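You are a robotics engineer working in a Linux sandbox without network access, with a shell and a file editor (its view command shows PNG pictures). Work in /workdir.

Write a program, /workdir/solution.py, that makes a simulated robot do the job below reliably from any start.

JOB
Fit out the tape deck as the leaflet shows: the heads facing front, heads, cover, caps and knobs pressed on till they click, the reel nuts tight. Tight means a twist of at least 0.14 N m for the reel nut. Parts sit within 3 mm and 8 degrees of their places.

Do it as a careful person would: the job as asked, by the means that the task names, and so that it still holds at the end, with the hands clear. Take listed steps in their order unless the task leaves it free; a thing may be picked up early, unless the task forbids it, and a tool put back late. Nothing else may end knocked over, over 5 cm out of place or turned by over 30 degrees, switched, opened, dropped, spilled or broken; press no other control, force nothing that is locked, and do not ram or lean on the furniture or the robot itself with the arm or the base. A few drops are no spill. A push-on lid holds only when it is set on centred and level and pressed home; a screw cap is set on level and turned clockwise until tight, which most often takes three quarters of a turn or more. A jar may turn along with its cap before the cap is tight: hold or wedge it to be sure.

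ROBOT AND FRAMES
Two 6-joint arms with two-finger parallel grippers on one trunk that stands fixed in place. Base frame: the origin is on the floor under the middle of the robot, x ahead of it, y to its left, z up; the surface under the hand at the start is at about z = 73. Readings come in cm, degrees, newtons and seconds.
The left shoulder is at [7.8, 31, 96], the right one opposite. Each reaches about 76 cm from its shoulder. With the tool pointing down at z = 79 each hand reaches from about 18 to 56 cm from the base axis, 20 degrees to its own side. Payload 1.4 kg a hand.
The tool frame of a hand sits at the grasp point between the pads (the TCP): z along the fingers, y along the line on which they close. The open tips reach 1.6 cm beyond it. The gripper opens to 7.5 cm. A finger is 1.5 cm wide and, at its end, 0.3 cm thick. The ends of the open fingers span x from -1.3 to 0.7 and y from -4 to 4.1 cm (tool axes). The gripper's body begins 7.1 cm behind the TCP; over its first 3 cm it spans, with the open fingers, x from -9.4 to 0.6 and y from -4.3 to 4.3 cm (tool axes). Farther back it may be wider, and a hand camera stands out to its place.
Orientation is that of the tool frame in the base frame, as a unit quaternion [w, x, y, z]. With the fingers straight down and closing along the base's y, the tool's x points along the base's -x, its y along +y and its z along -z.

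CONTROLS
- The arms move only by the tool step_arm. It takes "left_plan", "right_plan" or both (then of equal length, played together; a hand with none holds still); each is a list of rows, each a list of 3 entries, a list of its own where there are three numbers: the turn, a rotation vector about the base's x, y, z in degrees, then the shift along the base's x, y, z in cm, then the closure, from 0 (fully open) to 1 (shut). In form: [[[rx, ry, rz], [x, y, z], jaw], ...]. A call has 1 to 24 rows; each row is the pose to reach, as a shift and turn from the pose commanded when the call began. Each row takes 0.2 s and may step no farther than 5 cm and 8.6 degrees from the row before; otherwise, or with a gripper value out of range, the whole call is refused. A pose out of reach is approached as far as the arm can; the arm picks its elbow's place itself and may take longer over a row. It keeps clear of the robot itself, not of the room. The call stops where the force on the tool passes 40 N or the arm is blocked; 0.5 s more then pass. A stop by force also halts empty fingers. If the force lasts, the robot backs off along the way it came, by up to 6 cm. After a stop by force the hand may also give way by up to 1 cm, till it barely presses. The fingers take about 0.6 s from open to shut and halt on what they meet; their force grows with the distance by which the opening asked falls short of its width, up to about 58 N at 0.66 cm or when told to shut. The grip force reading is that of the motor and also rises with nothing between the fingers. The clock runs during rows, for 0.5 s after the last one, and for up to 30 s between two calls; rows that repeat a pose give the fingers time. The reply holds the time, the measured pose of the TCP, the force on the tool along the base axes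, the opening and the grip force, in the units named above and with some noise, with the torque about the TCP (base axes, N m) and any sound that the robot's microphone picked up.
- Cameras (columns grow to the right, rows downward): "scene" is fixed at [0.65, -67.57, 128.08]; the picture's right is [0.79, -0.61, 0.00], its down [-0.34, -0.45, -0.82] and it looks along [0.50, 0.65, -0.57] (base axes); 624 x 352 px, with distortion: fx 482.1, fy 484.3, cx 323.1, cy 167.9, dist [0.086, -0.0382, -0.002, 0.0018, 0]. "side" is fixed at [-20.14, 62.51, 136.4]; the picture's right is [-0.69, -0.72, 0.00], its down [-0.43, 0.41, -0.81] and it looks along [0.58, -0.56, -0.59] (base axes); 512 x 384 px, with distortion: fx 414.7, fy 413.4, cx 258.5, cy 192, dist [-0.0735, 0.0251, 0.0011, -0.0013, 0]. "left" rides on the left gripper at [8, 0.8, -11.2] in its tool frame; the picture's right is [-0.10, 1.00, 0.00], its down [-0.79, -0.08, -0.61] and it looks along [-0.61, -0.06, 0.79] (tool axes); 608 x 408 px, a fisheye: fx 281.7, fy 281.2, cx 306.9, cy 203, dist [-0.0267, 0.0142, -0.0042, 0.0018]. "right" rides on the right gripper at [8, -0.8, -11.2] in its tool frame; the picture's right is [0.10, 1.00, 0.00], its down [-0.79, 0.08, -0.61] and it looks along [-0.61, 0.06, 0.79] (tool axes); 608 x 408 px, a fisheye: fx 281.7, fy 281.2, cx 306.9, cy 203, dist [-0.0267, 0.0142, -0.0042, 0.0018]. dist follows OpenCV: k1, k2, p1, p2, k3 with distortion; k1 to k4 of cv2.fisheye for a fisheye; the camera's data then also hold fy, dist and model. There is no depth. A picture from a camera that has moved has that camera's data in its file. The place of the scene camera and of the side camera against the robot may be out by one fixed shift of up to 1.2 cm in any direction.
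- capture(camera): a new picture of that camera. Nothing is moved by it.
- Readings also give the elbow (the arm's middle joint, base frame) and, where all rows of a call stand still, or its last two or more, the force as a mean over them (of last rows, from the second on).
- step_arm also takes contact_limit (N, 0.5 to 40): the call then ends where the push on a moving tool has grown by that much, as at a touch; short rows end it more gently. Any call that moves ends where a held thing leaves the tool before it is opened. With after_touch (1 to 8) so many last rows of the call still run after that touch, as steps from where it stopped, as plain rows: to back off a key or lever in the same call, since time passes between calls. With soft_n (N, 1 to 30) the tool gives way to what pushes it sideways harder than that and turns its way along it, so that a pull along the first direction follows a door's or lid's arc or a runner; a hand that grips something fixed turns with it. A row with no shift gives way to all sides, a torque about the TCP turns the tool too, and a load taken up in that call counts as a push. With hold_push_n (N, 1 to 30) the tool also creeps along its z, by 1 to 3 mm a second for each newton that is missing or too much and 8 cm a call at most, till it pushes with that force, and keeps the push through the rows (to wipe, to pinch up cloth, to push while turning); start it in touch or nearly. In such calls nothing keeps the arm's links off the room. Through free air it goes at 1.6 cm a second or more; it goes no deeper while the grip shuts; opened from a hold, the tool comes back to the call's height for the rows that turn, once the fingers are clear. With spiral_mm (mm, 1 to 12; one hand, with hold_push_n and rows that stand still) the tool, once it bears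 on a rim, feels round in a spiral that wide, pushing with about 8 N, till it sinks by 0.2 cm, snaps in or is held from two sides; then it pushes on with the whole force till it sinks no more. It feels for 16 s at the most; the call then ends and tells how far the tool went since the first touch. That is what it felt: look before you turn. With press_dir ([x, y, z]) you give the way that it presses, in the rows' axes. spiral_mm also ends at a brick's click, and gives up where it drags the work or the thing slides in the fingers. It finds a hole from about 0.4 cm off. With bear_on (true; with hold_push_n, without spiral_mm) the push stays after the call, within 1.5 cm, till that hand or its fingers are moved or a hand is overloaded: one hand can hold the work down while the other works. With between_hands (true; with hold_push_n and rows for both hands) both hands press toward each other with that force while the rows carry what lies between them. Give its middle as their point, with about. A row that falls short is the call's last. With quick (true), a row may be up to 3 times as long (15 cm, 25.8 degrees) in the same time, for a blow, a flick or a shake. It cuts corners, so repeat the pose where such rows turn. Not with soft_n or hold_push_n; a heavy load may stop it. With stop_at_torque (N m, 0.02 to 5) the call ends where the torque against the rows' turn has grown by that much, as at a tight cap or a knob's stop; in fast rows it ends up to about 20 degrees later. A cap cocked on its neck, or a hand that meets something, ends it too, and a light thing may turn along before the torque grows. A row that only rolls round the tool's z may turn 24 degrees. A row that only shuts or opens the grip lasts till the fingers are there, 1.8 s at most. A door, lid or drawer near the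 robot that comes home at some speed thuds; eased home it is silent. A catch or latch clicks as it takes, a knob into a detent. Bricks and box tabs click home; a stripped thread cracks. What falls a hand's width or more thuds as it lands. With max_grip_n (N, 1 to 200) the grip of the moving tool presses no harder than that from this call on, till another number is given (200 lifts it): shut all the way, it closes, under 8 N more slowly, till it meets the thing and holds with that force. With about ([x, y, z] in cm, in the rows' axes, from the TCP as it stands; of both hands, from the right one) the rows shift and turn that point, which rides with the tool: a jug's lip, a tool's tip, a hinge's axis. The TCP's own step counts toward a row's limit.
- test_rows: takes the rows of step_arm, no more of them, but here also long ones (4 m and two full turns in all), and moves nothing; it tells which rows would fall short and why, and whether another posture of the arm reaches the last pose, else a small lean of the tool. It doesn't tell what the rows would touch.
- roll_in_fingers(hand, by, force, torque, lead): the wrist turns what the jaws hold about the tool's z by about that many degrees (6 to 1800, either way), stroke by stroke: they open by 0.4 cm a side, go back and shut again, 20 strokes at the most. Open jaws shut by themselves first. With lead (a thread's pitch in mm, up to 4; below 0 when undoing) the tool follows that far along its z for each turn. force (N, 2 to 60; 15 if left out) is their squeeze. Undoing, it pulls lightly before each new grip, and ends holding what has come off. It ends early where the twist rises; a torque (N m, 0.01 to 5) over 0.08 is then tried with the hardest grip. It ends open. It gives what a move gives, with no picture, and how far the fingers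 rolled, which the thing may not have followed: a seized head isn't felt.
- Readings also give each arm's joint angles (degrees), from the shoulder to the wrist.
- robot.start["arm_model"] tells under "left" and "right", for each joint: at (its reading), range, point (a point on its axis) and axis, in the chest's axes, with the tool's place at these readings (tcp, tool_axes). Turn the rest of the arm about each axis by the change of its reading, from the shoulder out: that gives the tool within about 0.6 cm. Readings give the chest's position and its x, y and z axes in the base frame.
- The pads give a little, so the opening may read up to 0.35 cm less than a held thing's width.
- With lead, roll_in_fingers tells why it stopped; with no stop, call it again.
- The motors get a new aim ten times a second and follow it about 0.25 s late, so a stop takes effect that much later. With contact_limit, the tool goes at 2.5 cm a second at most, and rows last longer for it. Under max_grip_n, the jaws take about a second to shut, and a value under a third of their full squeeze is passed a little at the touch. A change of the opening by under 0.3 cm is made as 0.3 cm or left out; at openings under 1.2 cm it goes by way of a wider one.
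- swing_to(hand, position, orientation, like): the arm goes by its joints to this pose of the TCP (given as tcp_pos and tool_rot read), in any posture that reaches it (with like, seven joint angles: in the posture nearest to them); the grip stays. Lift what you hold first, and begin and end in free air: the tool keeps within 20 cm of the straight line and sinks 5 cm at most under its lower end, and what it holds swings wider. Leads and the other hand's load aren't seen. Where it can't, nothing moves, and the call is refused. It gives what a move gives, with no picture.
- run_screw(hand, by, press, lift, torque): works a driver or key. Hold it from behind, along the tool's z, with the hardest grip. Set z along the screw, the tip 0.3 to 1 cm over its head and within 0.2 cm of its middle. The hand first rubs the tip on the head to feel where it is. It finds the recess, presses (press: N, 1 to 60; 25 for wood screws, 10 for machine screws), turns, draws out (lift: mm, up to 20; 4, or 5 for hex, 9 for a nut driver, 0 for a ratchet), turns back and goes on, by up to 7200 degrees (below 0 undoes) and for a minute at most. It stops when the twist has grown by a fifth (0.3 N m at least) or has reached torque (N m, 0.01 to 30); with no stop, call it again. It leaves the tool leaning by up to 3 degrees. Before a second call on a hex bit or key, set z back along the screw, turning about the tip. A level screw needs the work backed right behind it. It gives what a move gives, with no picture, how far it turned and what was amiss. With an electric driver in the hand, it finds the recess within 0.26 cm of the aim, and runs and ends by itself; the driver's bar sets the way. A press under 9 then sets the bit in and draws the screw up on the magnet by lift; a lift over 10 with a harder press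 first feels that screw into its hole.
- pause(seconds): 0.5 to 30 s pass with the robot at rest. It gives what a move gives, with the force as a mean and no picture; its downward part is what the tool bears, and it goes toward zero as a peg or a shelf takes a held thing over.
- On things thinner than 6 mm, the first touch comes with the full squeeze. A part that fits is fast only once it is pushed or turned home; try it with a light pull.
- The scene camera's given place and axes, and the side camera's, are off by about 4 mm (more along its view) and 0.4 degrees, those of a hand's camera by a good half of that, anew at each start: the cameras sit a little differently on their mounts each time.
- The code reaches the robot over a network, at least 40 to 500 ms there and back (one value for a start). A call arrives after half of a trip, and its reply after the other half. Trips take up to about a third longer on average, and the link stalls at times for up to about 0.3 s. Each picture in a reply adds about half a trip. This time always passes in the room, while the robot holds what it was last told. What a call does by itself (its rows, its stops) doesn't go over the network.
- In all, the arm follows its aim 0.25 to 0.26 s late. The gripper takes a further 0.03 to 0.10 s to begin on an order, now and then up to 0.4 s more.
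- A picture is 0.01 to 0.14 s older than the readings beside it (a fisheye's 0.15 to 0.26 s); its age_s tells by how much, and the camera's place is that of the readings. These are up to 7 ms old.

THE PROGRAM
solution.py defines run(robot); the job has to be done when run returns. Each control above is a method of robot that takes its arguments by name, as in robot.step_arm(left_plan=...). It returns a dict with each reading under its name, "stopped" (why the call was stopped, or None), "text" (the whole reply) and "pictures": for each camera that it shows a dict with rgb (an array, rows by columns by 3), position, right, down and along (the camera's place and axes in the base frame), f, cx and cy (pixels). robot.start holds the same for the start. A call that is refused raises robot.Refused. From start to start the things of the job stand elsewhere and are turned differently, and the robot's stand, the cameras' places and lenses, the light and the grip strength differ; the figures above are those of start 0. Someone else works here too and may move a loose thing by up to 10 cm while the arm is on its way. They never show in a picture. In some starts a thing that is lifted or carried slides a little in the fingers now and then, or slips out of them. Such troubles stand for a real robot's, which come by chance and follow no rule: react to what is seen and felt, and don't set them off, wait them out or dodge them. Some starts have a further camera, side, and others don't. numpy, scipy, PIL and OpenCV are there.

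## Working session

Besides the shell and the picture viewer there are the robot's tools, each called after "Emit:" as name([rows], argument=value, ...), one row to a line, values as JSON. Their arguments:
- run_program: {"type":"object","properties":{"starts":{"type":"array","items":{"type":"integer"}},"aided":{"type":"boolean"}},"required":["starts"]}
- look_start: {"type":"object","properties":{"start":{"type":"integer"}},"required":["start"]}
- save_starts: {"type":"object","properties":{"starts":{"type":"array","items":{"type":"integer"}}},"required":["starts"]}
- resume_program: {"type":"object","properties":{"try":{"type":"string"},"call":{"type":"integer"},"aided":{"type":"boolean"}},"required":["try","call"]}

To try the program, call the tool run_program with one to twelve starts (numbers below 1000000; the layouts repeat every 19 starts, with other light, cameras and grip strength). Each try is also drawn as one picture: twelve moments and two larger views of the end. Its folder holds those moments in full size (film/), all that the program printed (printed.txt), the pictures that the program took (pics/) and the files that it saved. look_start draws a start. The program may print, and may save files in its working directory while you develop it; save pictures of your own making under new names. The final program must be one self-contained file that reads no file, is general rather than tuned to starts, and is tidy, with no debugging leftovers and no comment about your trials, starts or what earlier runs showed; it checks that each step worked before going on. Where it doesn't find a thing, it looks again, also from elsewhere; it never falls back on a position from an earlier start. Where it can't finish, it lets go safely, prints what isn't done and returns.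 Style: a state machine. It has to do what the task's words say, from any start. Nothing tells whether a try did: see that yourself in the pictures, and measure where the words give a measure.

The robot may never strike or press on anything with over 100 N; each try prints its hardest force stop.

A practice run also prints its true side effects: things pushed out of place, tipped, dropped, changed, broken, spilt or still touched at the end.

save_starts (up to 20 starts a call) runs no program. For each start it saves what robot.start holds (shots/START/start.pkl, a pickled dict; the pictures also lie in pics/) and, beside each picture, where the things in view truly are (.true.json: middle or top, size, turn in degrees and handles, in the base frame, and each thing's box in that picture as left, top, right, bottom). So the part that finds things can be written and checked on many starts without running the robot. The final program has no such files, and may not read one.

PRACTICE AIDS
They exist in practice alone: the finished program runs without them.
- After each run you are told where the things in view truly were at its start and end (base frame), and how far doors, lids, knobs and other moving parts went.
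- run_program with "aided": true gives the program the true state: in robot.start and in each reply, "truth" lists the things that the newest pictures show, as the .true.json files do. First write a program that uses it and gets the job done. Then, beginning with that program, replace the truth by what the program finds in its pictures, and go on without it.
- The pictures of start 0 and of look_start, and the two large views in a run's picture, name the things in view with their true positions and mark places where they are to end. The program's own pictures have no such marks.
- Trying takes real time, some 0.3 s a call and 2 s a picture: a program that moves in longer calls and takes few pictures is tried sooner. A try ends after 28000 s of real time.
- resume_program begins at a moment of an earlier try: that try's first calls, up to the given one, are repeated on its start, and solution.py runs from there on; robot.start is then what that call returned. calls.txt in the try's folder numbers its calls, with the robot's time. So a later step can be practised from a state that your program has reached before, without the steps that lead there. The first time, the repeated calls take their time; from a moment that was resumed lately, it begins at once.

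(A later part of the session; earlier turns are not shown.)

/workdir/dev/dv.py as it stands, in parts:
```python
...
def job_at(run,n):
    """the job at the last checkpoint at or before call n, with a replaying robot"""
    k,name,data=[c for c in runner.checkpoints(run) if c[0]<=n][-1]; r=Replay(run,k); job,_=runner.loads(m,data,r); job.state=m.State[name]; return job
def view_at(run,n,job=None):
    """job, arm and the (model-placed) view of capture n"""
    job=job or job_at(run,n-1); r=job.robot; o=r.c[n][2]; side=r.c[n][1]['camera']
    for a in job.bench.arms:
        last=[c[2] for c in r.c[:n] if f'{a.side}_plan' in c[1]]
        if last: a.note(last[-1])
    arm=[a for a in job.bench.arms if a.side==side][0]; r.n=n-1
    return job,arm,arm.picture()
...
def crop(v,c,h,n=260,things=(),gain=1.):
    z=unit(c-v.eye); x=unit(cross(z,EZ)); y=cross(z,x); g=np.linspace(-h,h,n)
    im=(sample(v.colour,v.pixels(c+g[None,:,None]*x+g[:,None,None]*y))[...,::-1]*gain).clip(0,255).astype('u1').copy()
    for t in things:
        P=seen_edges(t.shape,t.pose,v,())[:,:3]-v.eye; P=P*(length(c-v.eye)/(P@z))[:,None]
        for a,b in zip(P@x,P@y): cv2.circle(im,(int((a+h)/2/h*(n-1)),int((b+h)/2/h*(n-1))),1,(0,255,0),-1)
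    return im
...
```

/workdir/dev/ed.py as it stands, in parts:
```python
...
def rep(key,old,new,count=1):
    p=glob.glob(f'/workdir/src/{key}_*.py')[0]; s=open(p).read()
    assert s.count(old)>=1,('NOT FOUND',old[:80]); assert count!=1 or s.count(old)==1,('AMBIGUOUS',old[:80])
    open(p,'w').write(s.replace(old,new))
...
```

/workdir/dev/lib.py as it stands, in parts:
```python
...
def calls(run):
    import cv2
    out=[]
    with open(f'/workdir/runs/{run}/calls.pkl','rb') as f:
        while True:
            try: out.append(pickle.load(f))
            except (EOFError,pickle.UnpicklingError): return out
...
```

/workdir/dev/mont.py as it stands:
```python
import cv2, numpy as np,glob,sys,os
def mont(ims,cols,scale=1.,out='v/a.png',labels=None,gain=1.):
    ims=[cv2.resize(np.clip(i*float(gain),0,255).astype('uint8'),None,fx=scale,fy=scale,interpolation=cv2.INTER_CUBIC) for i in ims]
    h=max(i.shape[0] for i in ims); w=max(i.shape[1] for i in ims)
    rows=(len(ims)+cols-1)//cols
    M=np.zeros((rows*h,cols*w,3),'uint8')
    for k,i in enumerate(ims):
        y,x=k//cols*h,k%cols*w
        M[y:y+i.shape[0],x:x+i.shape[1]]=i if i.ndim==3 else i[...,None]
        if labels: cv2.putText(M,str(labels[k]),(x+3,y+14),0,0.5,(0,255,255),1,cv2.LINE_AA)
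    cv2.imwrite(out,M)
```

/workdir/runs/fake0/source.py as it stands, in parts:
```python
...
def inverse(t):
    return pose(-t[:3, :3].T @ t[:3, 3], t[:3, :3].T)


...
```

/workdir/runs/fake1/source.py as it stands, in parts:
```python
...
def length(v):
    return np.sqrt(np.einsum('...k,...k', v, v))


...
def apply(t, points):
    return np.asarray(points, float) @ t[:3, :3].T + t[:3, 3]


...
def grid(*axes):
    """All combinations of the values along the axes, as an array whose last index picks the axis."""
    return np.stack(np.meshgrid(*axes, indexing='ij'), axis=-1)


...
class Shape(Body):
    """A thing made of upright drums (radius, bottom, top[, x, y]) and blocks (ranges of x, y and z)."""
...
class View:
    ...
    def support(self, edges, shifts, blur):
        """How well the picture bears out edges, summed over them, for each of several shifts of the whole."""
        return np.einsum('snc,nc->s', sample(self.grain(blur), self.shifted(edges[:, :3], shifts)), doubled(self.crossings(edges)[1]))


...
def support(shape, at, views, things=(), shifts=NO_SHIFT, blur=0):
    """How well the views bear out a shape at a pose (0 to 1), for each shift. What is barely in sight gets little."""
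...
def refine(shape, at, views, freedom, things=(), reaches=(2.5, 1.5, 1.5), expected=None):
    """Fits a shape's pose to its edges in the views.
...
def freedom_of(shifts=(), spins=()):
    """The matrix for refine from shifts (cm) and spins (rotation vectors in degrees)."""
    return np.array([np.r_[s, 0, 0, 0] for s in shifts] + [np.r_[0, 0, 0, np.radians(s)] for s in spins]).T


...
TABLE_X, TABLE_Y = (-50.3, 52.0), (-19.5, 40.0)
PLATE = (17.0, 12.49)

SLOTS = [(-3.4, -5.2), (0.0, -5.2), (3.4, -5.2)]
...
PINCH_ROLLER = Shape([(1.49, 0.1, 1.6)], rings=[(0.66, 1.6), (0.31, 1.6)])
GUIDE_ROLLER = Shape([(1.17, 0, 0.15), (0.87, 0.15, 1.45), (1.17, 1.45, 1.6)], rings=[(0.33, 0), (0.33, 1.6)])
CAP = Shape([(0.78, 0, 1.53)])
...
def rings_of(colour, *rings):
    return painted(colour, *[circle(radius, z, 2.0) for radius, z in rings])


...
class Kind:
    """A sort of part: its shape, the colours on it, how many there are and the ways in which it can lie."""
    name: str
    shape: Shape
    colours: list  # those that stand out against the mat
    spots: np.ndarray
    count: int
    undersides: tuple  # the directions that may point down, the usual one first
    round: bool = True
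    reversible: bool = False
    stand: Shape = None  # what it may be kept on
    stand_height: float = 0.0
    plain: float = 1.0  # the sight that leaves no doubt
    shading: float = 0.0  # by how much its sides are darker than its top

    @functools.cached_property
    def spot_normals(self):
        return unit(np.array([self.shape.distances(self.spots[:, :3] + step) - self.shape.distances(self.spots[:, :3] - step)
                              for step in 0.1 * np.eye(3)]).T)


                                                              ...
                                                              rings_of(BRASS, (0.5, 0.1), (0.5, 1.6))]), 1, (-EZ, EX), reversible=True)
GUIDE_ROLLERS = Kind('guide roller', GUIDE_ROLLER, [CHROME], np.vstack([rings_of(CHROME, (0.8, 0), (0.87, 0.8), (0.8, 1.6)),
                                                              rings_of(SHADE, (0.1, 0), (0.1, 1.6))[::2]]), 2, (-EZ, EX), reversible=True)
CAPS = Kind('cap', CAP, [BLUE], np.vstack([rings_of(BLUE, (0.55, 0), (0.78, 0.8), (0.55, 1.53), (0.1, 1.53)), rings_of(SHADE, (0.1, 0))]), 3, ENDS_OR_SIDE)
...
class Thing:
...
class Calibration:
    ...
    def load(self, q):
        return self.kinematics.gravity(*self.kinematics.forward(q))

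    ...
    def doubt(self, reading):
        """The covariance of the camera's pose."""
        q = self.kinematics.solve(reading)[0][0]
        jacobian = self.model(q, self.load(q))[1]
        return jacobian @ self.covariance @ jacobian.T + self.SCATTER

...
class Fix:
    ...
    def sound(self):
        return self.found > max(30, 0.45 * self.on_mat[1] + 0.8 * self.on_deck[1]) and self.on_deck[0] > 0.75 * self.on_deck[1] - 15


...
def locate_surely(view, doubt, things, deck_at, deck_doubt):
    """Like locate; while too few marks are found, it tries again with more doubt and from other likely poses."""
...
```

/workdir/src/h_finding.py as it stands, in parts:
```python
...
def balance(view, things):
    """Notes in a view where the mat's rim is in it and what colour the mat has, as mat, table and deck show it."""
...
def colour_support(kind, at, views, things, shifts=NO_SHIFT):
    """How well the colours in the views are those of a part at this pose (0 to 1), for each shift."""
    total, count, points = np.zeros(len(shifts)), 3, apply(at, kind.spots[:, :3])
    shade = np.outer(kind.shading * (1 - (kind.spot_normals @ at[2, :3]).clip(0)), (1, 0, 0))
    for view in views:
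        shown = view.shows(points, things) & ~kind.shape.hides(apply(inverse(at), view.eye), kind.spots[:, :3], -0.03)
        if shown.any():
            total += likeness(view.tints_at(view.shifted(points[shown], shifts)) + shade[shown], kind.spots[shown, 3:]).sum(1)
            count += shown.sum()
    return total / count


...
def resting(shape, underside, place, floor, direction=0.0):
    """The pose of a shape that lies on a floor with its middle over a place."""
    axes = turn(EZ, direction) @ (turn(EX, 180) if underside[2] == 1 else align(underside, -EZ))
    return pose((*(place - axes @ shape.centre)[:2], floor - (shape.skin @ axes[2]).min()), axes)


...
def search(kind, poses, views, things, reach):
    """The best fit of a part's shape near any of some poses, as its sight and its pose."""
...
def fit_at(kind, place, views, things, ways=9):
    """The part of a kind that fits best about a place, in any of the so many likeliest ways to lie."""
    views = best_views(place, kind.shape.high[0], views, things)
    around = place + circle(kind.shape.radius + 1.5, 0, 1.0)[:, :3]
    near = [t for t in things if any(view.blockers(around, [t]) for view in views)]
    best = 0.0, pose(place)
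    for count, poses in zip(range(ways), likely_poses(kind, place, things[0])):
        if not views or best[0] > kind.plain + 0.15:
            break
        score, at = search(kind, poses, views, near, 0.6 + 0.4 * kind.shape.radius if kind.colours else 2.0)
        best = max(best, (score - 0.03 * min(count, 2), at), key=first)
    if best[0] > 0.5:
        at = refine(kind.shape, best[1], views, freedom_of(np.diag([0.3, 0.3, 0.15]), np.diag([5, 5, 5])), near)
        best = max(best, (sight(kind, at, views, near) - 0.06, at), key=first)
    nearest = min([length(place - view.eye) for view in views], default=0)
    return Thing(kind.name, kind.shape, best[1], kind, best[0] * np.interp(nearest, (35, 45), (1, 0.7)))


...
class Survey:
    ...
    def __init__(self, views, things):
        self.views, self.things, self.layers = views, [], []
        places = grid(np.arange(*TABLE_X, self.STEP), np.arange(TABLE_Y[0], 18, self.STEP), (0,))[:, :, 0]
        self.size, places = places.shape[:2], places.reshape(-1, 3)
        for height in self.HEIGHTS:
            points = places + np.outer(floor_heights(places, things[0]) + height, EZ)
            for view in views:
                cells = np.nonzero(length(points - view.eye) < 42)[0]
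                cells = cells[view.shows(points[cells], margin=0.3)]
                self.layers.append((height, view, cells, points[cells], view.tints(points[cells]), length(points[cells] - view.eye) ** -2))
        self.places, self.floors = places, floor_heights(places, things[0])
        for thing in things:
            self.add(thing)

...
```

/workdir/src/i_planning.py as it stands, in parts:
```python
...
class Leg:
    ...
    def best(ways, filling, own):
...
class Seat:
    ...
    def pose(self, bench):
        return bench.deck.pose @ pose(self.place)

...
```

```bash
cd /workdir && cat dev/dv.py dev/g2.py dev/ed.py dev/lg.sh && grep -n "guide" runs/014_start113/log.txt | cut -c1-260 | head -40
```

```text
"""helpers to look into a recorded run"""
import sys; sys.path.insert(0,'/workdir/dev')
import runner,lib,cv2,numpy as np
from mont import mont
m=runner.module(lambda *a:print(*map(runner.fmt,a))); globals().update({k:v for k,v in vars(m).items() if not k.startswith('__')})
class Replay:
    class Refused(Exception): pass
    def __init__(s,run,n): s.c=lib.calls(run); s.n=n; s.start=lib.unpack(s.c[0][2])
    def __getattr__(s,name):
        def call(**kw):
            s.n+=1; assert s.c[s.n][0]==name,(s.n,name,s.c[s.n][0]); return lib.unpack(s.c[s.n][2])
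        return call
def job_at(run,n):
    """the job at the last checkpoint at or before call n, with a replaying robot"""
    k,name,data=[c for c in runner.checkpoints(run) if c[0]<=n][-1]; r=Replay(run,k); job,_=runner.loads(m,data,r); job.state=m.State[name]; return job
def view_at(run,n,job=None):
    """job, arm and the (model-placed) view of capture n"""
    job=job or job_at(run,n-1); r=job.robot; o=r.c[n][2]; side=r.c[n][1]['camera']
    for a in job.bench.arms:
        last=[c[2] for c in r.c[:n] if f'{a.side}_plan' in c[1]]
        if last: a.note(last[-1])
    arm=[a for a in job.bench.arms if a.side==side][0]; r.n=n-1
    return job,arm,arm.picture()
def img(v): return v.colour[...,::-1].clip(0,255).astype('u1').copy()
def dots(im,px,col,k=2):
    for x,y in px:
        if np.isfinite(x) and abs(x)<2000 and abs(y)<2000: cv2.circle(im,(int(round((x+.5)*k-.5)),int(round((y+.5)*k-.5))),1,col,-1)
def big(v,k=2,gain=1.): return cv2.resize((img(v)*float(gain)).clip(0,255).astype('u1'),None,fx=k,fy=k,interpolation=cv2.INTER_CUBIC)
def crop(v,c,h,n=260,things=(),gain=1.):
    z=unit(c-v.eye); x=unit(cross(z,EZ)); y=cross(z,x); g=np.linspace(-h,h,n)
    im=(sample(v.colour,v.pixels(c+g[None,:,None]*x+g[:,None,None]*y))[...,::-1]*gain).clip(0,255).astype('u1').copy()
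    for t in things:
        P=seen_edges(t.shape,t.pose,v,())[:,:3]-v.eye; P=P*(length(c-v.eye)/(P@z))[:,None]
        for a,b in zip(P@x,P@y): cv2.circle(im,(int((a+h)/2/h*(n-1)),int((b+h)/2/h*(n-1))),1,(0,255,0),-1)
    return im
class Halt(Exception): pass
def upto(run,n):
    """replays the job up to just before call n"""
    job=job_at(run,n-1); r=job.robot; real=Replay.__getattr__
    def ga(s,name):
        f=real(s,name)
        def g(**kw):
            if s.n==n-1: raise Halt
            return f(**kw)
        return g
    Replay.__getattr__=ga; nt=m.note; m.note=lambda *a:None
    try:
        while True: job.state=getattr(job,job.state.value)()
    except Halt: pass
    Replay.__getattr__=real; m.note=nt; return job
from dv import *
run='014_start117'
for k,name,_ in runner.checkpoints(run):
    if 150<k<166: print(k,name,end='; ')
job=job_at(run,162); print(job.state); job.plan() if job.state.name=='PLAN' else None
leg=job.leg; arm=leg.arm; st=leg.start
def rep_(tool,opening,what):
    q,room=arm.calibration.joints(tool); B=arm_balls(arm,q[0],opening); print(what,np.degrees(q[0]).round(0),room,[(t.name,round(clearance(B,[t]),2)) for t in obstacles(arm)+other_hand(arm) if clearance(B,[t])<1.5])
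print(st.empty_way,st.opening,st.tool[:3].round(2))
rep_(st.tool,st.opening,'grasp'); rep_(st.tool,2,'grasp2')
for s in st.empty_way: rep_(pose(s)@st.tool,st.opening,'way')
rep_(leg.end.tool,1.2,'end')
job=upto(run,156); arm=job.arm; rep_(arm.tool,arm.opening,'now'); print(arm.opening,arm.closure)
def spy(arm,tool,load=None):
    things,opening=obstacles(arm)+other_hand(arm),max(arm.opening,(1-arm.closure)*7.5); K=arm.calibration.kinematics
    start,goal=K.solve([arm.reading,arm.calibration.reading(tool)])[0]; print('opening',opening,np.degrees(start).round(),np.degrees(goal).round())
    def raised(q,height):
        at,points,axes=K.forward(q); slope=cross(axes[1],at[:3,3]-points[1])[2]; print('slope',slope)
        return np.clip(q+np.eye(6)[1]*height/slope,*(K.limits+(DEGREE,-DEGREE)).T)
    for way in ([],[raised(start,9),raised(goal,9)]):
        c=[start,*way,goal]
        for q in [q for a,b in itertools.pairwise(c) for q in np.linspace(a,b,2+int(abs(b-a).max()/(3.5*DEGREE)))[1:]][::2]:
            B=arm_balls(arm,q,opening); L=[(t.name,round(clearance(B,[t]),2)) for t in things if clearance(B,[t])<1.5]
            if L: print(np.degrees(q).round(),arm.calibration.frames(q)[0][:3,3].round(1),L)
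        print()
    raise Halt
m.way_to=spy
job=job_at(run,153); nt=m.note; m.note=lambda *a:None
calls=[0]; real=way_to
def w(*a):
    calls[0]+=1
    return real(*a) if calls[0]<2 else spy(*a)
m.way_to=w
try: job.pick()
except Halt: pass
import glob
def rep(key,old,new,count=1):
    p=glob.glob(f'/workdir/src/{key}_*.py')[0]; s=open(p).read()
    assert s.count(old)>=1,('NOT FOUND',old[:80]); assert count!=1 or s.count(old)==1,('AMBIGUOUS',old[:80])
    open(p,'w').write(s.replace(old,new))
def between(key,start,end,new):
    """replaces from start up to (not including) end"""
    p=glob.glob(f'/workdir/src/{key}_*.py')[0]; s=open(p).read(); assert s.count(start)==1,('START',s.count(start),start); a=s.index(start); b=s.index(end,a+1) if end else len(s)
    open(p,'w').write(s[:a]+new+s[b:])
#!/bin/bash
# lg.sh run [from] [to] : compact log
awk -v a=${2:-0} -v b=${3:-99999} '$1>=a && $1<=b' /workdir/runs/$1/log.txt | grep -v -E " swing [a-z]+ [0-9] True None| look [a-z]+ True|== (CHOOSE|PLAN|PRESS|RELEASE|CHECK|ENTER)" | sed 's/  */ /g' | cut -c1-${W:-230}
26:  30    found ((reel [-35.5 8.0 3.8] 1.55 0) (reel [35.5 8.0 3.8] 1.40 0) (cover [40.2 -7.4 1.6] 1.40 0) (reel table [-23.5 10.0 .80] 1.50 0) (reel table [25.6 10.4 .80] 1.43 0) (reel nut [24.0 3.0 .85] 1.34 0) (reel nut [-23.2 4.1 .85] 1.33 0) (cap [-28.0 
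27:  30    doubtful ((guide roller [-39.8 -17.3 .27] 0.65 90) (guide roller [-22.3 -10.3 .80] 0.58 0) (guide roller [15.9 -11.7 5.8] 0.50 0) (holder [-51.5 -7.2 -.40] 0.52 0) (play head [-31.6 -9.4 .98] 0.92 90) (play head [33.1 15.4 .41] 0.45 180))
37:  38    closer guide roller 0.51 [-39.8 -17.5 .27] 90.00
92:  87    doubtful ((guide roller [-39.8 -17.4 .27] 0.80 90) (guide roller [-52.4 3.2 .27] 0.67 90) (guide roller [40.8 12.7 1.2] 0.62 88) (guide roller [52.3 -3.3 .27] 0.47 90) (guide roller [-15.6 -12.3 6.2] 0.46 90))
97:  91    closer guide roller 0.48 [-39.8 -17.4 .27] 90.00
102:  96    closer guide roller 0.46 [-53.0 3.8 .27] 90.00
108: 101    closer guide roller 0.26 [41.2 11.4 1.2] 90.00
160: 147    doubtful ((guide roller [-39.8 -17.4 .27] 0.65 90) (guide roller [13.5 20.2 .27] 0.61 90) (guide roller [-52.2 3.1 .27] 0.61 90) (guide roller [41.8 12.3 1.2] 0.46 90))
165: 151    closer guide roller 0.56 [-39.8 -17.5 .27] 90.00
170: 156    closer guide roller 0.82 [14.4 21.4 .27] 90.00
402: 373 == PLAN left guide roller t 654.80
403: 373 plan guide roller inf ()
404: 373 !! TROUBLE Trouble('no way was found to take the guide roller')
405: 373 == RECOVER left guide roller t 654.80
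406: 374 == FIND left guide roller t 657.00
412: 378    doubtful ((guide roller [14.2 19.7 .27] 0.70 90) (guide roller [-1.3 -20.7 .28] 0.56 91) (guide roller [39.5 -.22 1.2] 0.56 89) (guide roller [16.8 -10.0 6.2] 0.47 90))
417: 382    closer guide roller 0.79 [14.6 20.9 .27] 90.00
418: 382 == CHOOSE left guide roller t 682.50
419: 382 == PLAN left guide roller t 682.50
420: 382 plan guide roller inf ()
421: 382 !! TROUBLE Trouble('no way was found to take the guide roller')
422: 382 == RECOVER left guide roller t 682.50
423: 383 == FIND left guide roller t 685.30
429: 387    doubtful ((guide roller [39.7 1.4 1.1] 0.65 91) (guide roller [-1.1 -20.8 .27] 0.58 90) (guide roller [16.2 -9.8 6.2] 0.48 90) (guide roller [16.6 -3.9 6.2] 0.48 90))
434: 391    closer guide roller 0.33 [39.4 .09 1.2] 90.00
440: 396    closer guide roller 0.23 [-1.5 -19.6 .27] 90.00
445: 400    closer guide roller 0.43 [16.5 -11.0 6.2] 90.00
460: 413    doubtful ((guide roller [2.2 -10.6 5.8] 0.55 0))
480: 430    doubtful ((guide roller [-39.8 -17.4 .28] 0.81 91) (guide roller [-52.7 3.2 .28] 0.65 90) (guide roller [2.3 -11.4 6.2] 0.58 90))
485: 434    closer guide roller 0.54 [-39.8 -17.3 .27] 90.00
490: 439    closer guide roller 0.80 [-53.8 4.2 .27] 90.00
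491: 439 == CHOOSE left guide roller t 819.90
492: 439 == PLAN left guide roller t 819.90
493: 439 plan guide roller inf ()
494: 439 !! TROUBLE Trouble('no way was found to take the guide roller')
495: 439 == RECOVER left guide roller t 819.90
496: 440 == FIND left guide roller t 823.50
502: 444    doubtful ((guide roller [-15.6 -3.9 5.8] 0.58 0) (guide roller [-10.7 4.7 5.8] 0.58 0) (guide roller [-39.9 -17.3 .27] 0.52 90) (guide roller [-25.9 12.7 .33] 0.52 30) (guide roller [-16.2 -11.2 5.8] 0.46 0))
```

```bash
cd /workdir && cat > dev/g3.py <<'E'
from dv import *
run='014_start113'
c=lib.calls(run); caps=[n for n in range(len(c)) if c[n][0]=='capture']
print([n for n in caps if 30<n<40 or 86<n<92 or 147<n<152 or 430<n<435])
ims=[]
job=job_at(run,160)
for n in [n for n in caps if 33<n<40 or 86<n<92 or 147<n<152 or 430<n<435]:
    job,arm,v=view_at(run,n,job)
    fix=locate_surely(v,arm.calibration.doubt(arm.reading),job.bench.things,job.bench.deck.pose,job.bench.deck_doubt); v.camera=fix.camera; v.tool=fix.camera@inverse(arm.calibration.mount); balance(v,job.bench.things)
    P=np.array([-39.8,-17.4,.27])
    p=fit_at(GUIDE_ROLLERS,P,[v],job.bench.things)
    print(n,p.sight,p.centre,p.pose[:3,2],support(p.shape,p.pose,[v]),colour_support(GUIDE_ROLLERS,p.pose,[v],[]),length(v.eye-P))
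    ims+= [np.vstack([crop(v,P,3,220,gain=1.3),crop(v,P,3,220,[p],gain=1.3)])]
cv2.imwrite('/workdir/v/a.png',np.hstack(ims[:7]))
E
cd dev && timeout 300 python g3.py
```

```text
[32, 34, 36, 38, 87, 89, 91, 149, 151, 432, 434]
34 0.0 [-39.8  -17.4    1.07] [0. 0. 1.] [0.] [0.] 15.7258534925632
36 0.5064689240545941 [-40.07 -17.43   0.35] [ 0.   -0.47  0.88] [0.27] [0.21] 17.037611495933294
38 0.47625963239735114 [-39.69 -17.6    0.27] [-1.    0.03  0.  ] [0.21] [0.4] 16.860715789565127
87 0.0 [-39.8  -17.4    1.07] [0. 0. 1.] [0.] [0.] 29.801200834748542
89 0.5561584457941782 [-40.1  -17.39   0.35] [ 0.04 -0.47  0.88] [0.29] [0.25] 17.2135131553194
91 0.5311526926770167 [-40.38 -17.6    0.35] [-0.01  0.47  0.88] [0.26] [0.3] 16.911571207183616
149 0.5578004875203542 [-40.07 -17.53   0.35] [ 0.03 -0.47  0.88] [0.3] [0.22] 16.713666635978925
151 0.5866115547117725 [-39.81 -17.27   0.27] [ 0.18 -0.98  0.  ] [0.32] [0.28] 17.200259098402665
432 0.5723613057612849 [-40.08 -17.43   0.35] [ 0.07 -0.42  0.91] [0.35] [0.24] 16.93705594920026
434 0.5349437997112552 [-39.82 -17.28   0.27] [ 0.17 -0.99  0.  ] [0.29] [0.27] 17.19956701052093
```

View /workdir/v/a.png

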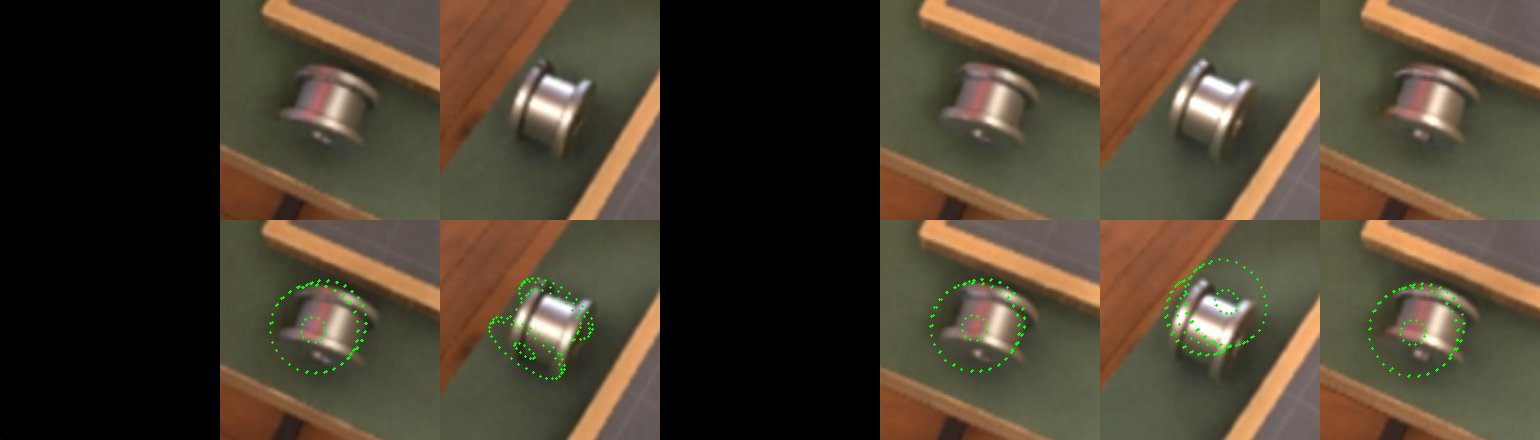

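```bash
cd /workdir && cat > dev/g3.py <<'E'
from dv import *
import pickle
run='014_start113'
job=job_at(run,160); V=[]
for n in [36,38,89,91,149,151,432,434]:
    job,arm,v=view_at(run,n,job)
    fix=locate_surely(v,arm.calibration.doubt(arm.reading),job.bench.things,job.bench.deck.pose,job.bench.deck_doubt); v.camera=fix.camera; v.tool=fix.camera@inverse(arm.calibration.mount); balance(v,job.bench.things); V.append(v); print(fix.sound(),fix.on_mat)
P=np.array([-39.8,-17.4,.27])
for d in range(0,180,10):
    at=resting(GUIDE_ROLLER,EX,P[:2].tolist()+[0],TABLE_Z,d)
    s,a=search(GUIDE_ROLLERS,[at],V[:2],[],1.0); print(d,round(s,2),apply(a,GUIDE_ROLLER.centre),a[:3,2])
at=resting(GUIDE_ROLLER,EX,P,TABLE_Z,100)
s,a=search(GUIDE_ROLLERS,[at],V[:2],[],1.0)
a=refine(GUIDE_ROLLER,a,V,freedom_of(np.diag([.3,.3,.3]),[5*EZ])); print(apply(a,GUIDE_ROLLER.centre),a[:3,2])
p=Thing('g',GUIDE_ROLLER,a)
cv2.imwrite('/workdir/v/a.png',np.hstack([np.vstack([crop(v,P,2.2,330,gain=1.3),crop(v,P,2.2,330,[p],gain=1.3)]) for v in V[:2]+V[4:6]]))
E
cd dev && timeout 300 python g3.py
```

```text
True [97 98]
True [77 77]
True [95 96]
True [77 77]
True [91 93]
True [77 77]
True [92 93]
True [77 77]
0 0.4 [-39.74 -17.58   0.27] [1.   0.01 0.  ]
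10 0.37 [-39.72 -17.48   0.27] [0.98 0.18 0.  ]
20 0.34 [-39.73 -17.43   0.27] [0.95 0.32 0.  ]
30 0.22 [-40.15 -17.16   0.27] [0.89 0.45 0.  ]
40 0.21 [-40.34 -17.5    0.27] [0.76 0.65 0.  ]
50 0.25 [-39.7  -17.44   0.27] [0.66 0.75 0.  ]
60 0.18 [-39.42 -17.32   0.27] [0.54 0.84 0.  ]
70 0.33 [-39.83 -17.5    0.27] [0.31 0.95 0.  ]
80 0.46 [-39.83 -17.38   0.27] [0.13 0.99 0.  ]
90 0.52 [-39.84 -17.48   0.27] [0. 1. 0.]
100 0.56 [-39.83 -17.33   0.27] [-0.13  0.99  0.  ]
110 0.47 [-39.89 -17.32   0.27] [-0.35  0.94  0.  ]
120 0.32 [-40.18 -17.65   0.27] [-0.5   0.87  0.  ]
130 0.31 [-40.05 -17.93   0.27] [-0.62  0.79  0.  ]
140 0.18 [-39.58 -17.61   0.27] [-0.75  0.66  0.  ]
150 0.24 [-39.26 -17.35   0.27] [-0.87  0.5   0.  ]
160 0.29 [-39.37 -17.18   0.27] [-0.93  0.38  0.  ]
170 0.35 [-39.75 -17.47   0.27] [-0.99  0.17  0.  ]
[-39.85 -17.34   0.14] [-0.12  0.99  0.  ]
```

View /workdir/v/a.png

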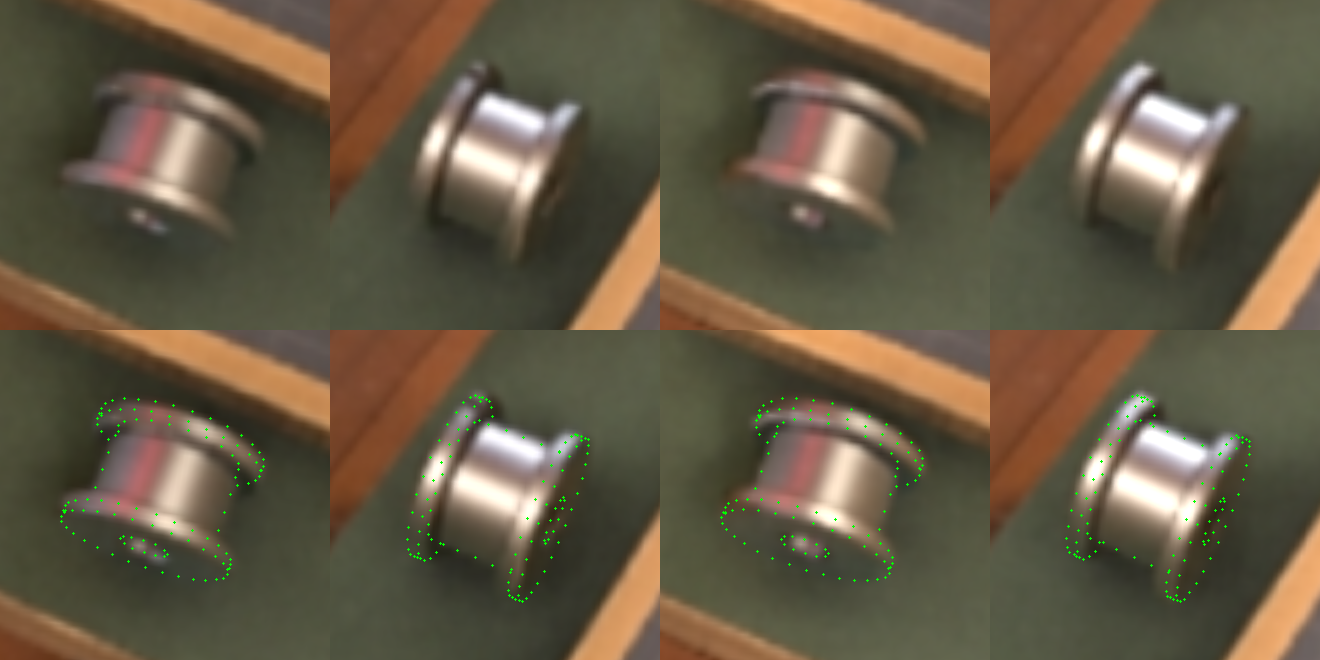

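```bash
cd /workdir && cat dev/t_parts.py && ls runs | tr '\n' ' ' && cat >> dev/g3.py <<'E'
for th,r in itertools.product((0.15,0.2,0.25,0.3),(0.87,)):
    S=Shape([(1.17, 0, th), (r, th, 1.6-th), (1.17, 1.6-th, 1.6)], rings=[(0.33, 0), (0.33, 1.6)])
    b=refine(S,a,V,freedom_of(np.diag([.3,.3,.3]),[5*EZ])); print(th,r,apply(b,S.centre),[round(float(support(S,b,[v])[0]),2) for v in V])
E
cd dev && timeout 300 python g3.py | tail -4
```

```text
from dv import *
import pickle,glob,time
cv2.setNumThreads(1)
def old_views(n):
    S=pickle.load(open('/workdir/dev/surveys.pkl','rb'))[n]; st,log=pickle.load(open(glob.glob(f'/workdir/runs/00[67]_start{n}/log.pkl')[0],'rb')); out=[]
    def toolp(o,side): q=o[side+'_tool_rot']; return pose(o[side+'_tcp_pos'],Rotation.from_quat(q[1:]+q[:1]).as_matrix())
    for side in ('left','right'):
        seq=[(st,st['pictures'][side])]+[(o,c['pictures'][side]) for s,o,c in log if s==side]
        for s,cam,tool in S['views']:
            if s==side: o,p=min(seq,key=lambda x:np.linalg.norm(difference(S['base'][side]@toolp(x[0],side),tool)*LEVERS)); out.append(View(p,cam,tool,hand_at(7.5)))
    deck=Thing('deck',DECK,S['deck'])
    for v in out: balance(v,[deck])
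    return out,deck
def run_views(run):
    """the views of the first survey of a run, placed anew"""
    job=job_at(run,9); r=job.robot; out=[]; nt=m.note; m.note=lambda *a:None; sl=time.sleep; time.sleep=lambda t:0
    stop=min(int(l.split()[0]) for l in open(f'/workdir/runs/{run}/log.txt') if ' found ' in l); b=job.bench
    for n in range(10,stop+1):
        if r.c[n][0]=='capture':
            _,arm,v=view_at(run,n,job); c=arm.calibration; f=locate_surely(v,c.doubt(arm.reading),b.things,b.deck.pose,b.deck_doubt)
            if f.sound(): v.camera,v.tool=f.camera,f.camera@inverse(c.mount); b.deck.pose=f.deck; c.learn(arm.reading,f.camera,f.information); balance(v,b.things); out.append(v)
    m.note=nt; time.sleep=sl; return out,b.deck
def desc(P): return ' '.join('%s(%.0f,%.0f)%.2f%s'%(p.name[:6],*p.centre[:2],p.sight,'' if p.pose[2,2]>.99 else '/%.0f'%angle_between(p.pose[:3,2],EZ)) for p in P)
if __name__=='__main__':
  for a in sys.argv[1:]:
    views,deck=old_views(int(a)) if a.isdigit() else run_views(a); t0=time.time(); S=Survey(views,[deck]); d=[p for k in LOOK_ALIKES for p in S.find(k)]
    print(a,len(views),'%.0fs'%(time.time()-t0),desc([p for p in S.things if p.sight and (p.sight<1.25 or p.kind in HEADS)]),'\n   lacking',[k.name for k in KINDS if lacking(k,S.things)],desc(d),flush=True)
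002_start3 003_start0 004_start12 005_start0 006_start1 006_start2 006_start3 006_start4 006_start5 006_start6 006_start7 006_start8 006_start9 007_start0 007_start10 007_start11 007_start12 007_start13 007_start14 007_start15 007_start16 007_start17 007_start18 008_start0 008_start19 009_start0 009_start38 010_start0 011_start0 011_start19 011_start38 011_start57 012_start0 012_start19 012_start57 012_start76 013_start101 013_start105 013_start95 013_start96 014_start113 014_start115 014_start116 014_start117 blind0 blind1 blind10 blind11 blind12 blind15 blind16 blind17 blind18 blind2 blind3 blind4 blind5 blind7 blind8 blind9 fake0 fake0.out fake1 fake1.out fake7 fake7.out 0.15 0.87 [-39.85 -17.34   0.14] [0.26, 0.22, 0.22, 0.23, 0.25, 0.26, 0.27, 0.24]
0.2 0.87 [-39.85 -17.34   0.14] [0.3, 0.32, 0.3, 0.3, 0.32, 0.32, 0.33, 0.28]
0.25 0.87 [-39.86 -17.35   0.13] [0.32, 0.39, 0.39, 0.4, 0.39, 0.41, 0.38, 0.35]
0.3 0.87 [-39.86 -17.35   0.11] [0.33, 0.37, 0.39, 0.39, 0.42, 0.41, 0.4, 0.38]
```

```bash
cd /workdir && cat >> dev/g3.py <<'E'
print()
for R,th,r,e in itertools.product((1.1,1.17),(0.25,0.3),(0.82,0.87,.92),(0,0.03)):
    S=Shape([(R, e, th), (r, th, 1.6-th), (R, 1.6-th, 1.6-e)], rings=[(0.33, 0), (0.33, 1.6)])
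    b=refine(S,a,V,freedom_of(np.diag([.3,.3,.3]),[5*EZ])); print(R,th,r,e,apply(b,S.centre),round(float(support(S,b,V)[0]),3))
E
cd dev && timeout 300 python g3.py | tail -24; python - <<'E'
import json,glob
for f in glob.glob('/workdir/shots/18/*/*.true.json')[:1]+glob.glob('/workdir/shots/7/*/*.true.json')[:1]:
    d=json.load(open(f)); 
    for t in (d if isinstance(d,list) else d.get('things',d)): print(t if 'roller' in str(t) else '',end='')
    print()
E
```

```text
1.1 0.25 0.82 0 [-39.81 -17.35   0.21] 0.385
1.1 0.25 0.82 0.03 [-39.82 -17.35   0.23] 0.364
1.1 0.25 0.87 0 [-39.82 -17.35   0.21] 0.395
1.1 0.25 0.87 0.03 [-39.82 -17.35   0.23] 0.376
1.1 0.25 0.92 0 [-39.82 -17.35   0.22] 0.395
1.1 0.25 0.92 0.03 [-39.82 -17.35   0.24] 0.377
1.1 0.3 0.82 0 [-39.82 -17.35   0.2 ] 0.41
1.1 0.3 0.82 0.03 [-39.8  -17.35   0.23] 0.384
1.1 0.3 0.87 0 [-39.83 -17.34   0.19] 0.416
1.1 0.3 0.87 0.03 [-39.81 -17.35   0.23] 0.39
1.1 0.3 0.92 0 [-39.82 -17.34   0.2 ] 0.397
1.1 0.3 0.92 0.03 [-39.8  -17.35   0.25] 0.369
1.17 0.25 0.82 0 [-39.88 -17.35   0.13] 0.411
1.17 0.25 0.82 0.03 [-39.87 -17.35   0.16] 0.396
1.17 0.25 0.87 0 [-39.86 -17.35   0.13] 0.42
1.17 0.25 0.87 0.03 [-39.86 -17.35   0.16] 0.405
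1.17 0.25 0.92 0 [-39.87 -17.35   0.14] 0.418
1.17 0.25 0.92 0.03 [-39.86 -17.35   0.17] 0.405
1.17 0.3 0.82 0 [-39.86 -17.35   0.13] 0.428
1.17 0.3 0.82 0.03 [-39.85 -17.35   0.17] 0.416
1.17 0.3 0.87 0 [-39.86 -17.35   0.11] 0.43
1.17 0.3 0.87 0.03 [-39.85 -17.35   0.15] 0.42
1.17 0.3 0.92 0 [-39.87 -17.35   0.1 ] 0.421
1.17 0.3 0.92 0.03 [-39.85 -17.35   0.16] 0.409
{'name': 'guide roller', 'centre': [32.0, 52.6, 74.1], 'size': [2.4, 2.4, 1.6], 'yaw': 95.0, 'tilt': 90, 'foot_top_z': [72.5, 75.7], 'box': [269, 113, 275, 119]}{'name': 'guide roller', 'centre': [31.8, -30.0, 73.8], 'size': [2.4, 2.4, 1.6], 'yaw': -128.0, 'tilt': 0, 'foot_top_z': [73.0, 74.6], 'box': [159, 276, 170, 287]}{'name': 'pinch roller', 'centre': [57.7, -31.2, 74.3], 'size': [3.0, 3.0, 1.6], 'yaw': -108.0, 'tilt': 25, 'foot_top_z': [72.8, 75.8], 'box': [251, 314, 264, 327]}{'name': 'roller cap', 'centre': [44.9, 40.7, 74.7], 'size': [1.6, 1.6, 1.6], 'yaw': -90.0, 'tilt': 0, 'foot_top_z': [73.9, 75.5], 'box': [292, 134, 297, 140]}{'name': 'roller cap', 'centre': [38.7, -9.5, 74.7], 'size': [1.6, 1.6, 1.6], 'yaw': -90.0, 'tilt': 0, 'foot_top_z': [73.9, 75.5], 'box': [220, 225, 226, 233]}{'name': 'roller cap', 'centre': [38.7, -15.3, 74.7], 'size': [1.6, 1.6, 1.6], 'yaw': -90.0, 'tilt': 0, 'foot_top_z': [73.9, 75.5], 'box': [211, 240, 217, 248]}
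{'name': 'guide roller', 'centre': [36.6, 29.3, 74.1], 'size': [2.4, 2.4, 1.6], 'yaw': 91.0, 'tilt': 90, 'foot_top_z': [72.5, 75.7], 'box': [154, 325, 167, 336]}{'name': 'guide roller', 'centre': [49.9, -29.5, 74.7], 'size': [2.4, 2.4, 1.6], 'yaw': -90.0, 'tilt': 0, 'foot_top_z': [73.9, 75.5], 'box': [303, 169, 311, 178]}{'name': 'pinch roller', 'centre': [42.1, -40.8, 74.7], 'size': [3.0, 3.0, 1.6], 'yaw': 93.0, 'tilt': 0, 'foot_top_z': [73.9, 75.5], 'box': [346, 166, 356, 177]}{'name': 'roller cap', 'centre': [47.9, 22.2, 74.7], 'size': [1.6, 1.6, 1.6], 'yaw': 54.0, 'tilt': 0, 'foot_top_z': [73.9, 75.5], 'box': [159, 274, 166, 281]}{'name': 'roller cap', 'centre': [43.7, -29.5, 74.7], 'size': [1.6, 1.6, 1.6], 'yaw': -90.0, 'tilt': 0, 'foot_top_z': [73.9, 75.5], 'box': [318, 183, 324, 190]}{'name': 'roller cap', 'centre': [43.7, -35.3, 74.7], 'size': [1.6, 1.6, 1.6], 'yaw': -90.0, 'tilt': 0, 'foot_top_z': [73.9, 75.5], 'box': [331, 174, 338, 180]}
```

```bash
cd /workdir/dev && python - <<'E'
from ed import *
rep('e',"Shape([(1.17, 0, 0.15), (0.87, 0.15, 1.45), (1.17, 1.45, 1.6)]","Shape([(1.17, 0, 0.28), (0.87, 0.28, 1.32), (1.17, 1.32, 1.6)]")
rep('e',"""    shading: float = 0.0  # by how much its sides are darker than its top
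""","""    shading: float = 0.0  # by how much its sides are darker than its top
    mirrors: bool = False  # so that it has its colour only where it reflects what is above
""")
rep('e',"""GUIDE_ROLLERS = Kind('guide roller', GUIDE_ROLLER, [CHROME], np.vstack([rings_of(CHROME, (0.8, 0), (0.87, 0.8), (0.8, 1.6)),
                                                              rings_of(SHADE, (0.1, 0), (0.1, 1.6))[::2]]), 2, (-EZ, EX), reversible=True)""",
"""GUIDE_ROLLERS = Kind('guide roller', GUIDE_ROLLER, [CHROME], np.vstack([rings_of(CHROME, (0.8, 0), (0.87, 0.6), (0.87, 1.0), (0.8, 1.6)),
                                                              rings_of(SHADE, (0.1, 0), (0.1, 1.6))[::2]]), 2, (-EZ, EX), reversible=True, mirrors=True)""")
rep('h',"""    shade = np.outer(kind.shading * (1 - (kind.spot_normals @ at[2, :3]).clip(0)), (1, 0, 0))
""","""    normals = kind.spot_normals @ at[:3, :3].T
    shade = np.outer(kind.shading * (1 - normals[:, 2].clip(0)), (1, 0, 0))
""")
rep('h',"""        if shown.any():
            total += likeness""","""        if kind.mirrors:
            shown &= (points - view.eye)[:, 2] > 2 * np.sum((points - view.eye) * normals, axis=1) * normals[:, 2]
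        if shown.any():
            total += likeness""")
rep('h',"""    nearest = min([length(place - view.eye) for view in views], default=0)
    return Thing(kind.name, kind.shape, best[1], kind, best[0] * np.interp(nearest, (35, 45), (1, 0.7)))""",
"""    nearest = min([length(place - view.eye) for view in views], default=0)
    on_table = (apply(best[1], kind.shape.centre)[:2] - WORK_AREA.T).prod(0).max() < 0
    return Thing(kind.name, kind.shape, best[1], kind, best[0] * np.interp(nearest, (35, 45), (1, 0.7)) * on_table)""")
rep('e',"""PLATE = (17.0, 12.49)
""","""WORK_AREA = np.array([(-49.3, 51.0), (-19.5, 18.0)])  # the part of the table where a hand can take things
PLATE = (17.0, 12.49)
""")
rep('h',"places = grid(np.arange(*TABLE_X, self.STEP), np.arange(TABLE_Y[0], 18, self.STEP), (0,))[:, :, 0]","places = grid(*[np.arange(*ends, self.STEP) for ends in WORK_AREA], (0,))[:, :, 0]")
E
sed -i 's/^for th,r in.*/for th,r in []:/; s/^for R,th,r,e in.*/for R,th,r,e in []:/' g3.py
(timeout 500 python t_parts.py 7 18 014_start113 0 3 > /tmp/t1.txt 2>&1 &); timeout 300 python g3.py | sed -n 9,27p | awk '{printf "%s %s; ",$1,$2}'; timeout 500 python t_parts.py 014_start115 014_start117 5 ; sleep 45; cat /tmp/t1.txt
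```

```text
0 0.4; 10 0.41; 20 0.34; 30 0.23; 40 0.27; 50 0.3; 60 0.31; 70 0.34; 80 0.41; 90 0.75; 100 0.68; 110 0.56; 120 0.33; 130 0.37; 140 0.25; 150 0.25; 160 0.34; 170 0.39; [-39.82 -17.43; 014_start115 10 18s cap(22,-11)1.21 knob(-32,-6)1.13 record(-28,-11)1.18 play h(-34,-11)1.10 erase (-22,-11)1.04 
   lacking ['capstan sleeve'] capsta(23,-15)1.00 capsta(51,-3)0.54/90
014_start117 11 19s guide (-44,-6)1.23 guide (9,-16)1.13/28 capsta(27,-2)1.20 record(-28,-11)1.20 play h(-34,-11)1.10 erase (-22,-11)1.08 
   lacking [] holder(-42,13)0.53
5 10 16s cover(40,-7)1.21 reel n(-23,3)1.24 cap(21,-12)1.09 pinch (35,-16)1.18/28 guide (21,-17)1.02 capsta(32,1)1.19 record(-28,-11)1.20 play h(-34,-11)1.17 erase (-22,-11)1.07 
   lacking [] 
7 10 21s record(-28,-14)1.17/90 play h(-34,-11)1.09 erase (-22,-11)0.99 
   lacking ['guide roller', 'holder'] guide (-28,-11)0.69 guide (16,-12)0.59/90 guide (-17,-12)0.56 guide (-37,-18)0.54/28 holder(-28,-11)0.94
18 10 35s cap(22,-11)1.24 guide (42,-18)1.02 capsta(44,3)1.12 holder(-34,-11)1.19 record(-28,-11)1.17 erase (-22,-11)1.05 
   lacking ['cap', 'pinch roller', 'guide roller', 'play head'] cap(28,-11)0.64 cap(34,-12)0.62/180 pinch (44,8)0.88/24 guide (-34,-11)0.67 guide (-22,-10)0.59 guide (16,-11)0.58 guide (42,16)0.52 guide (-41,-17)0.48/28 guide (41,2)0.47/28 play h(-32,-9)0.82/92 play h(43,16)0.65/89
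014_start113 10 24s cap(28,-11)1.25 pinch (44,8)1.11/28 holder(-34,-11)1.14 record(-28,-11)1.21 erase (-22,-11)1.02 
   lacking ['guide roller', 'play head'] guide (-40,-17)0.85/90 guide (-22,-10)0.62 guide (16,-11)0.47 play h(-32,-9)0.91/90
0 10 17s guide (31,-17)1.24 guide (-27,3)1.21 capsta(24,-6)1.10 holder(-28,-11)1.16 play h(-34,-11)1.02 record(-25,-10)1.00/90 erase (-22,-11)1.15 
   lacking [] 
```

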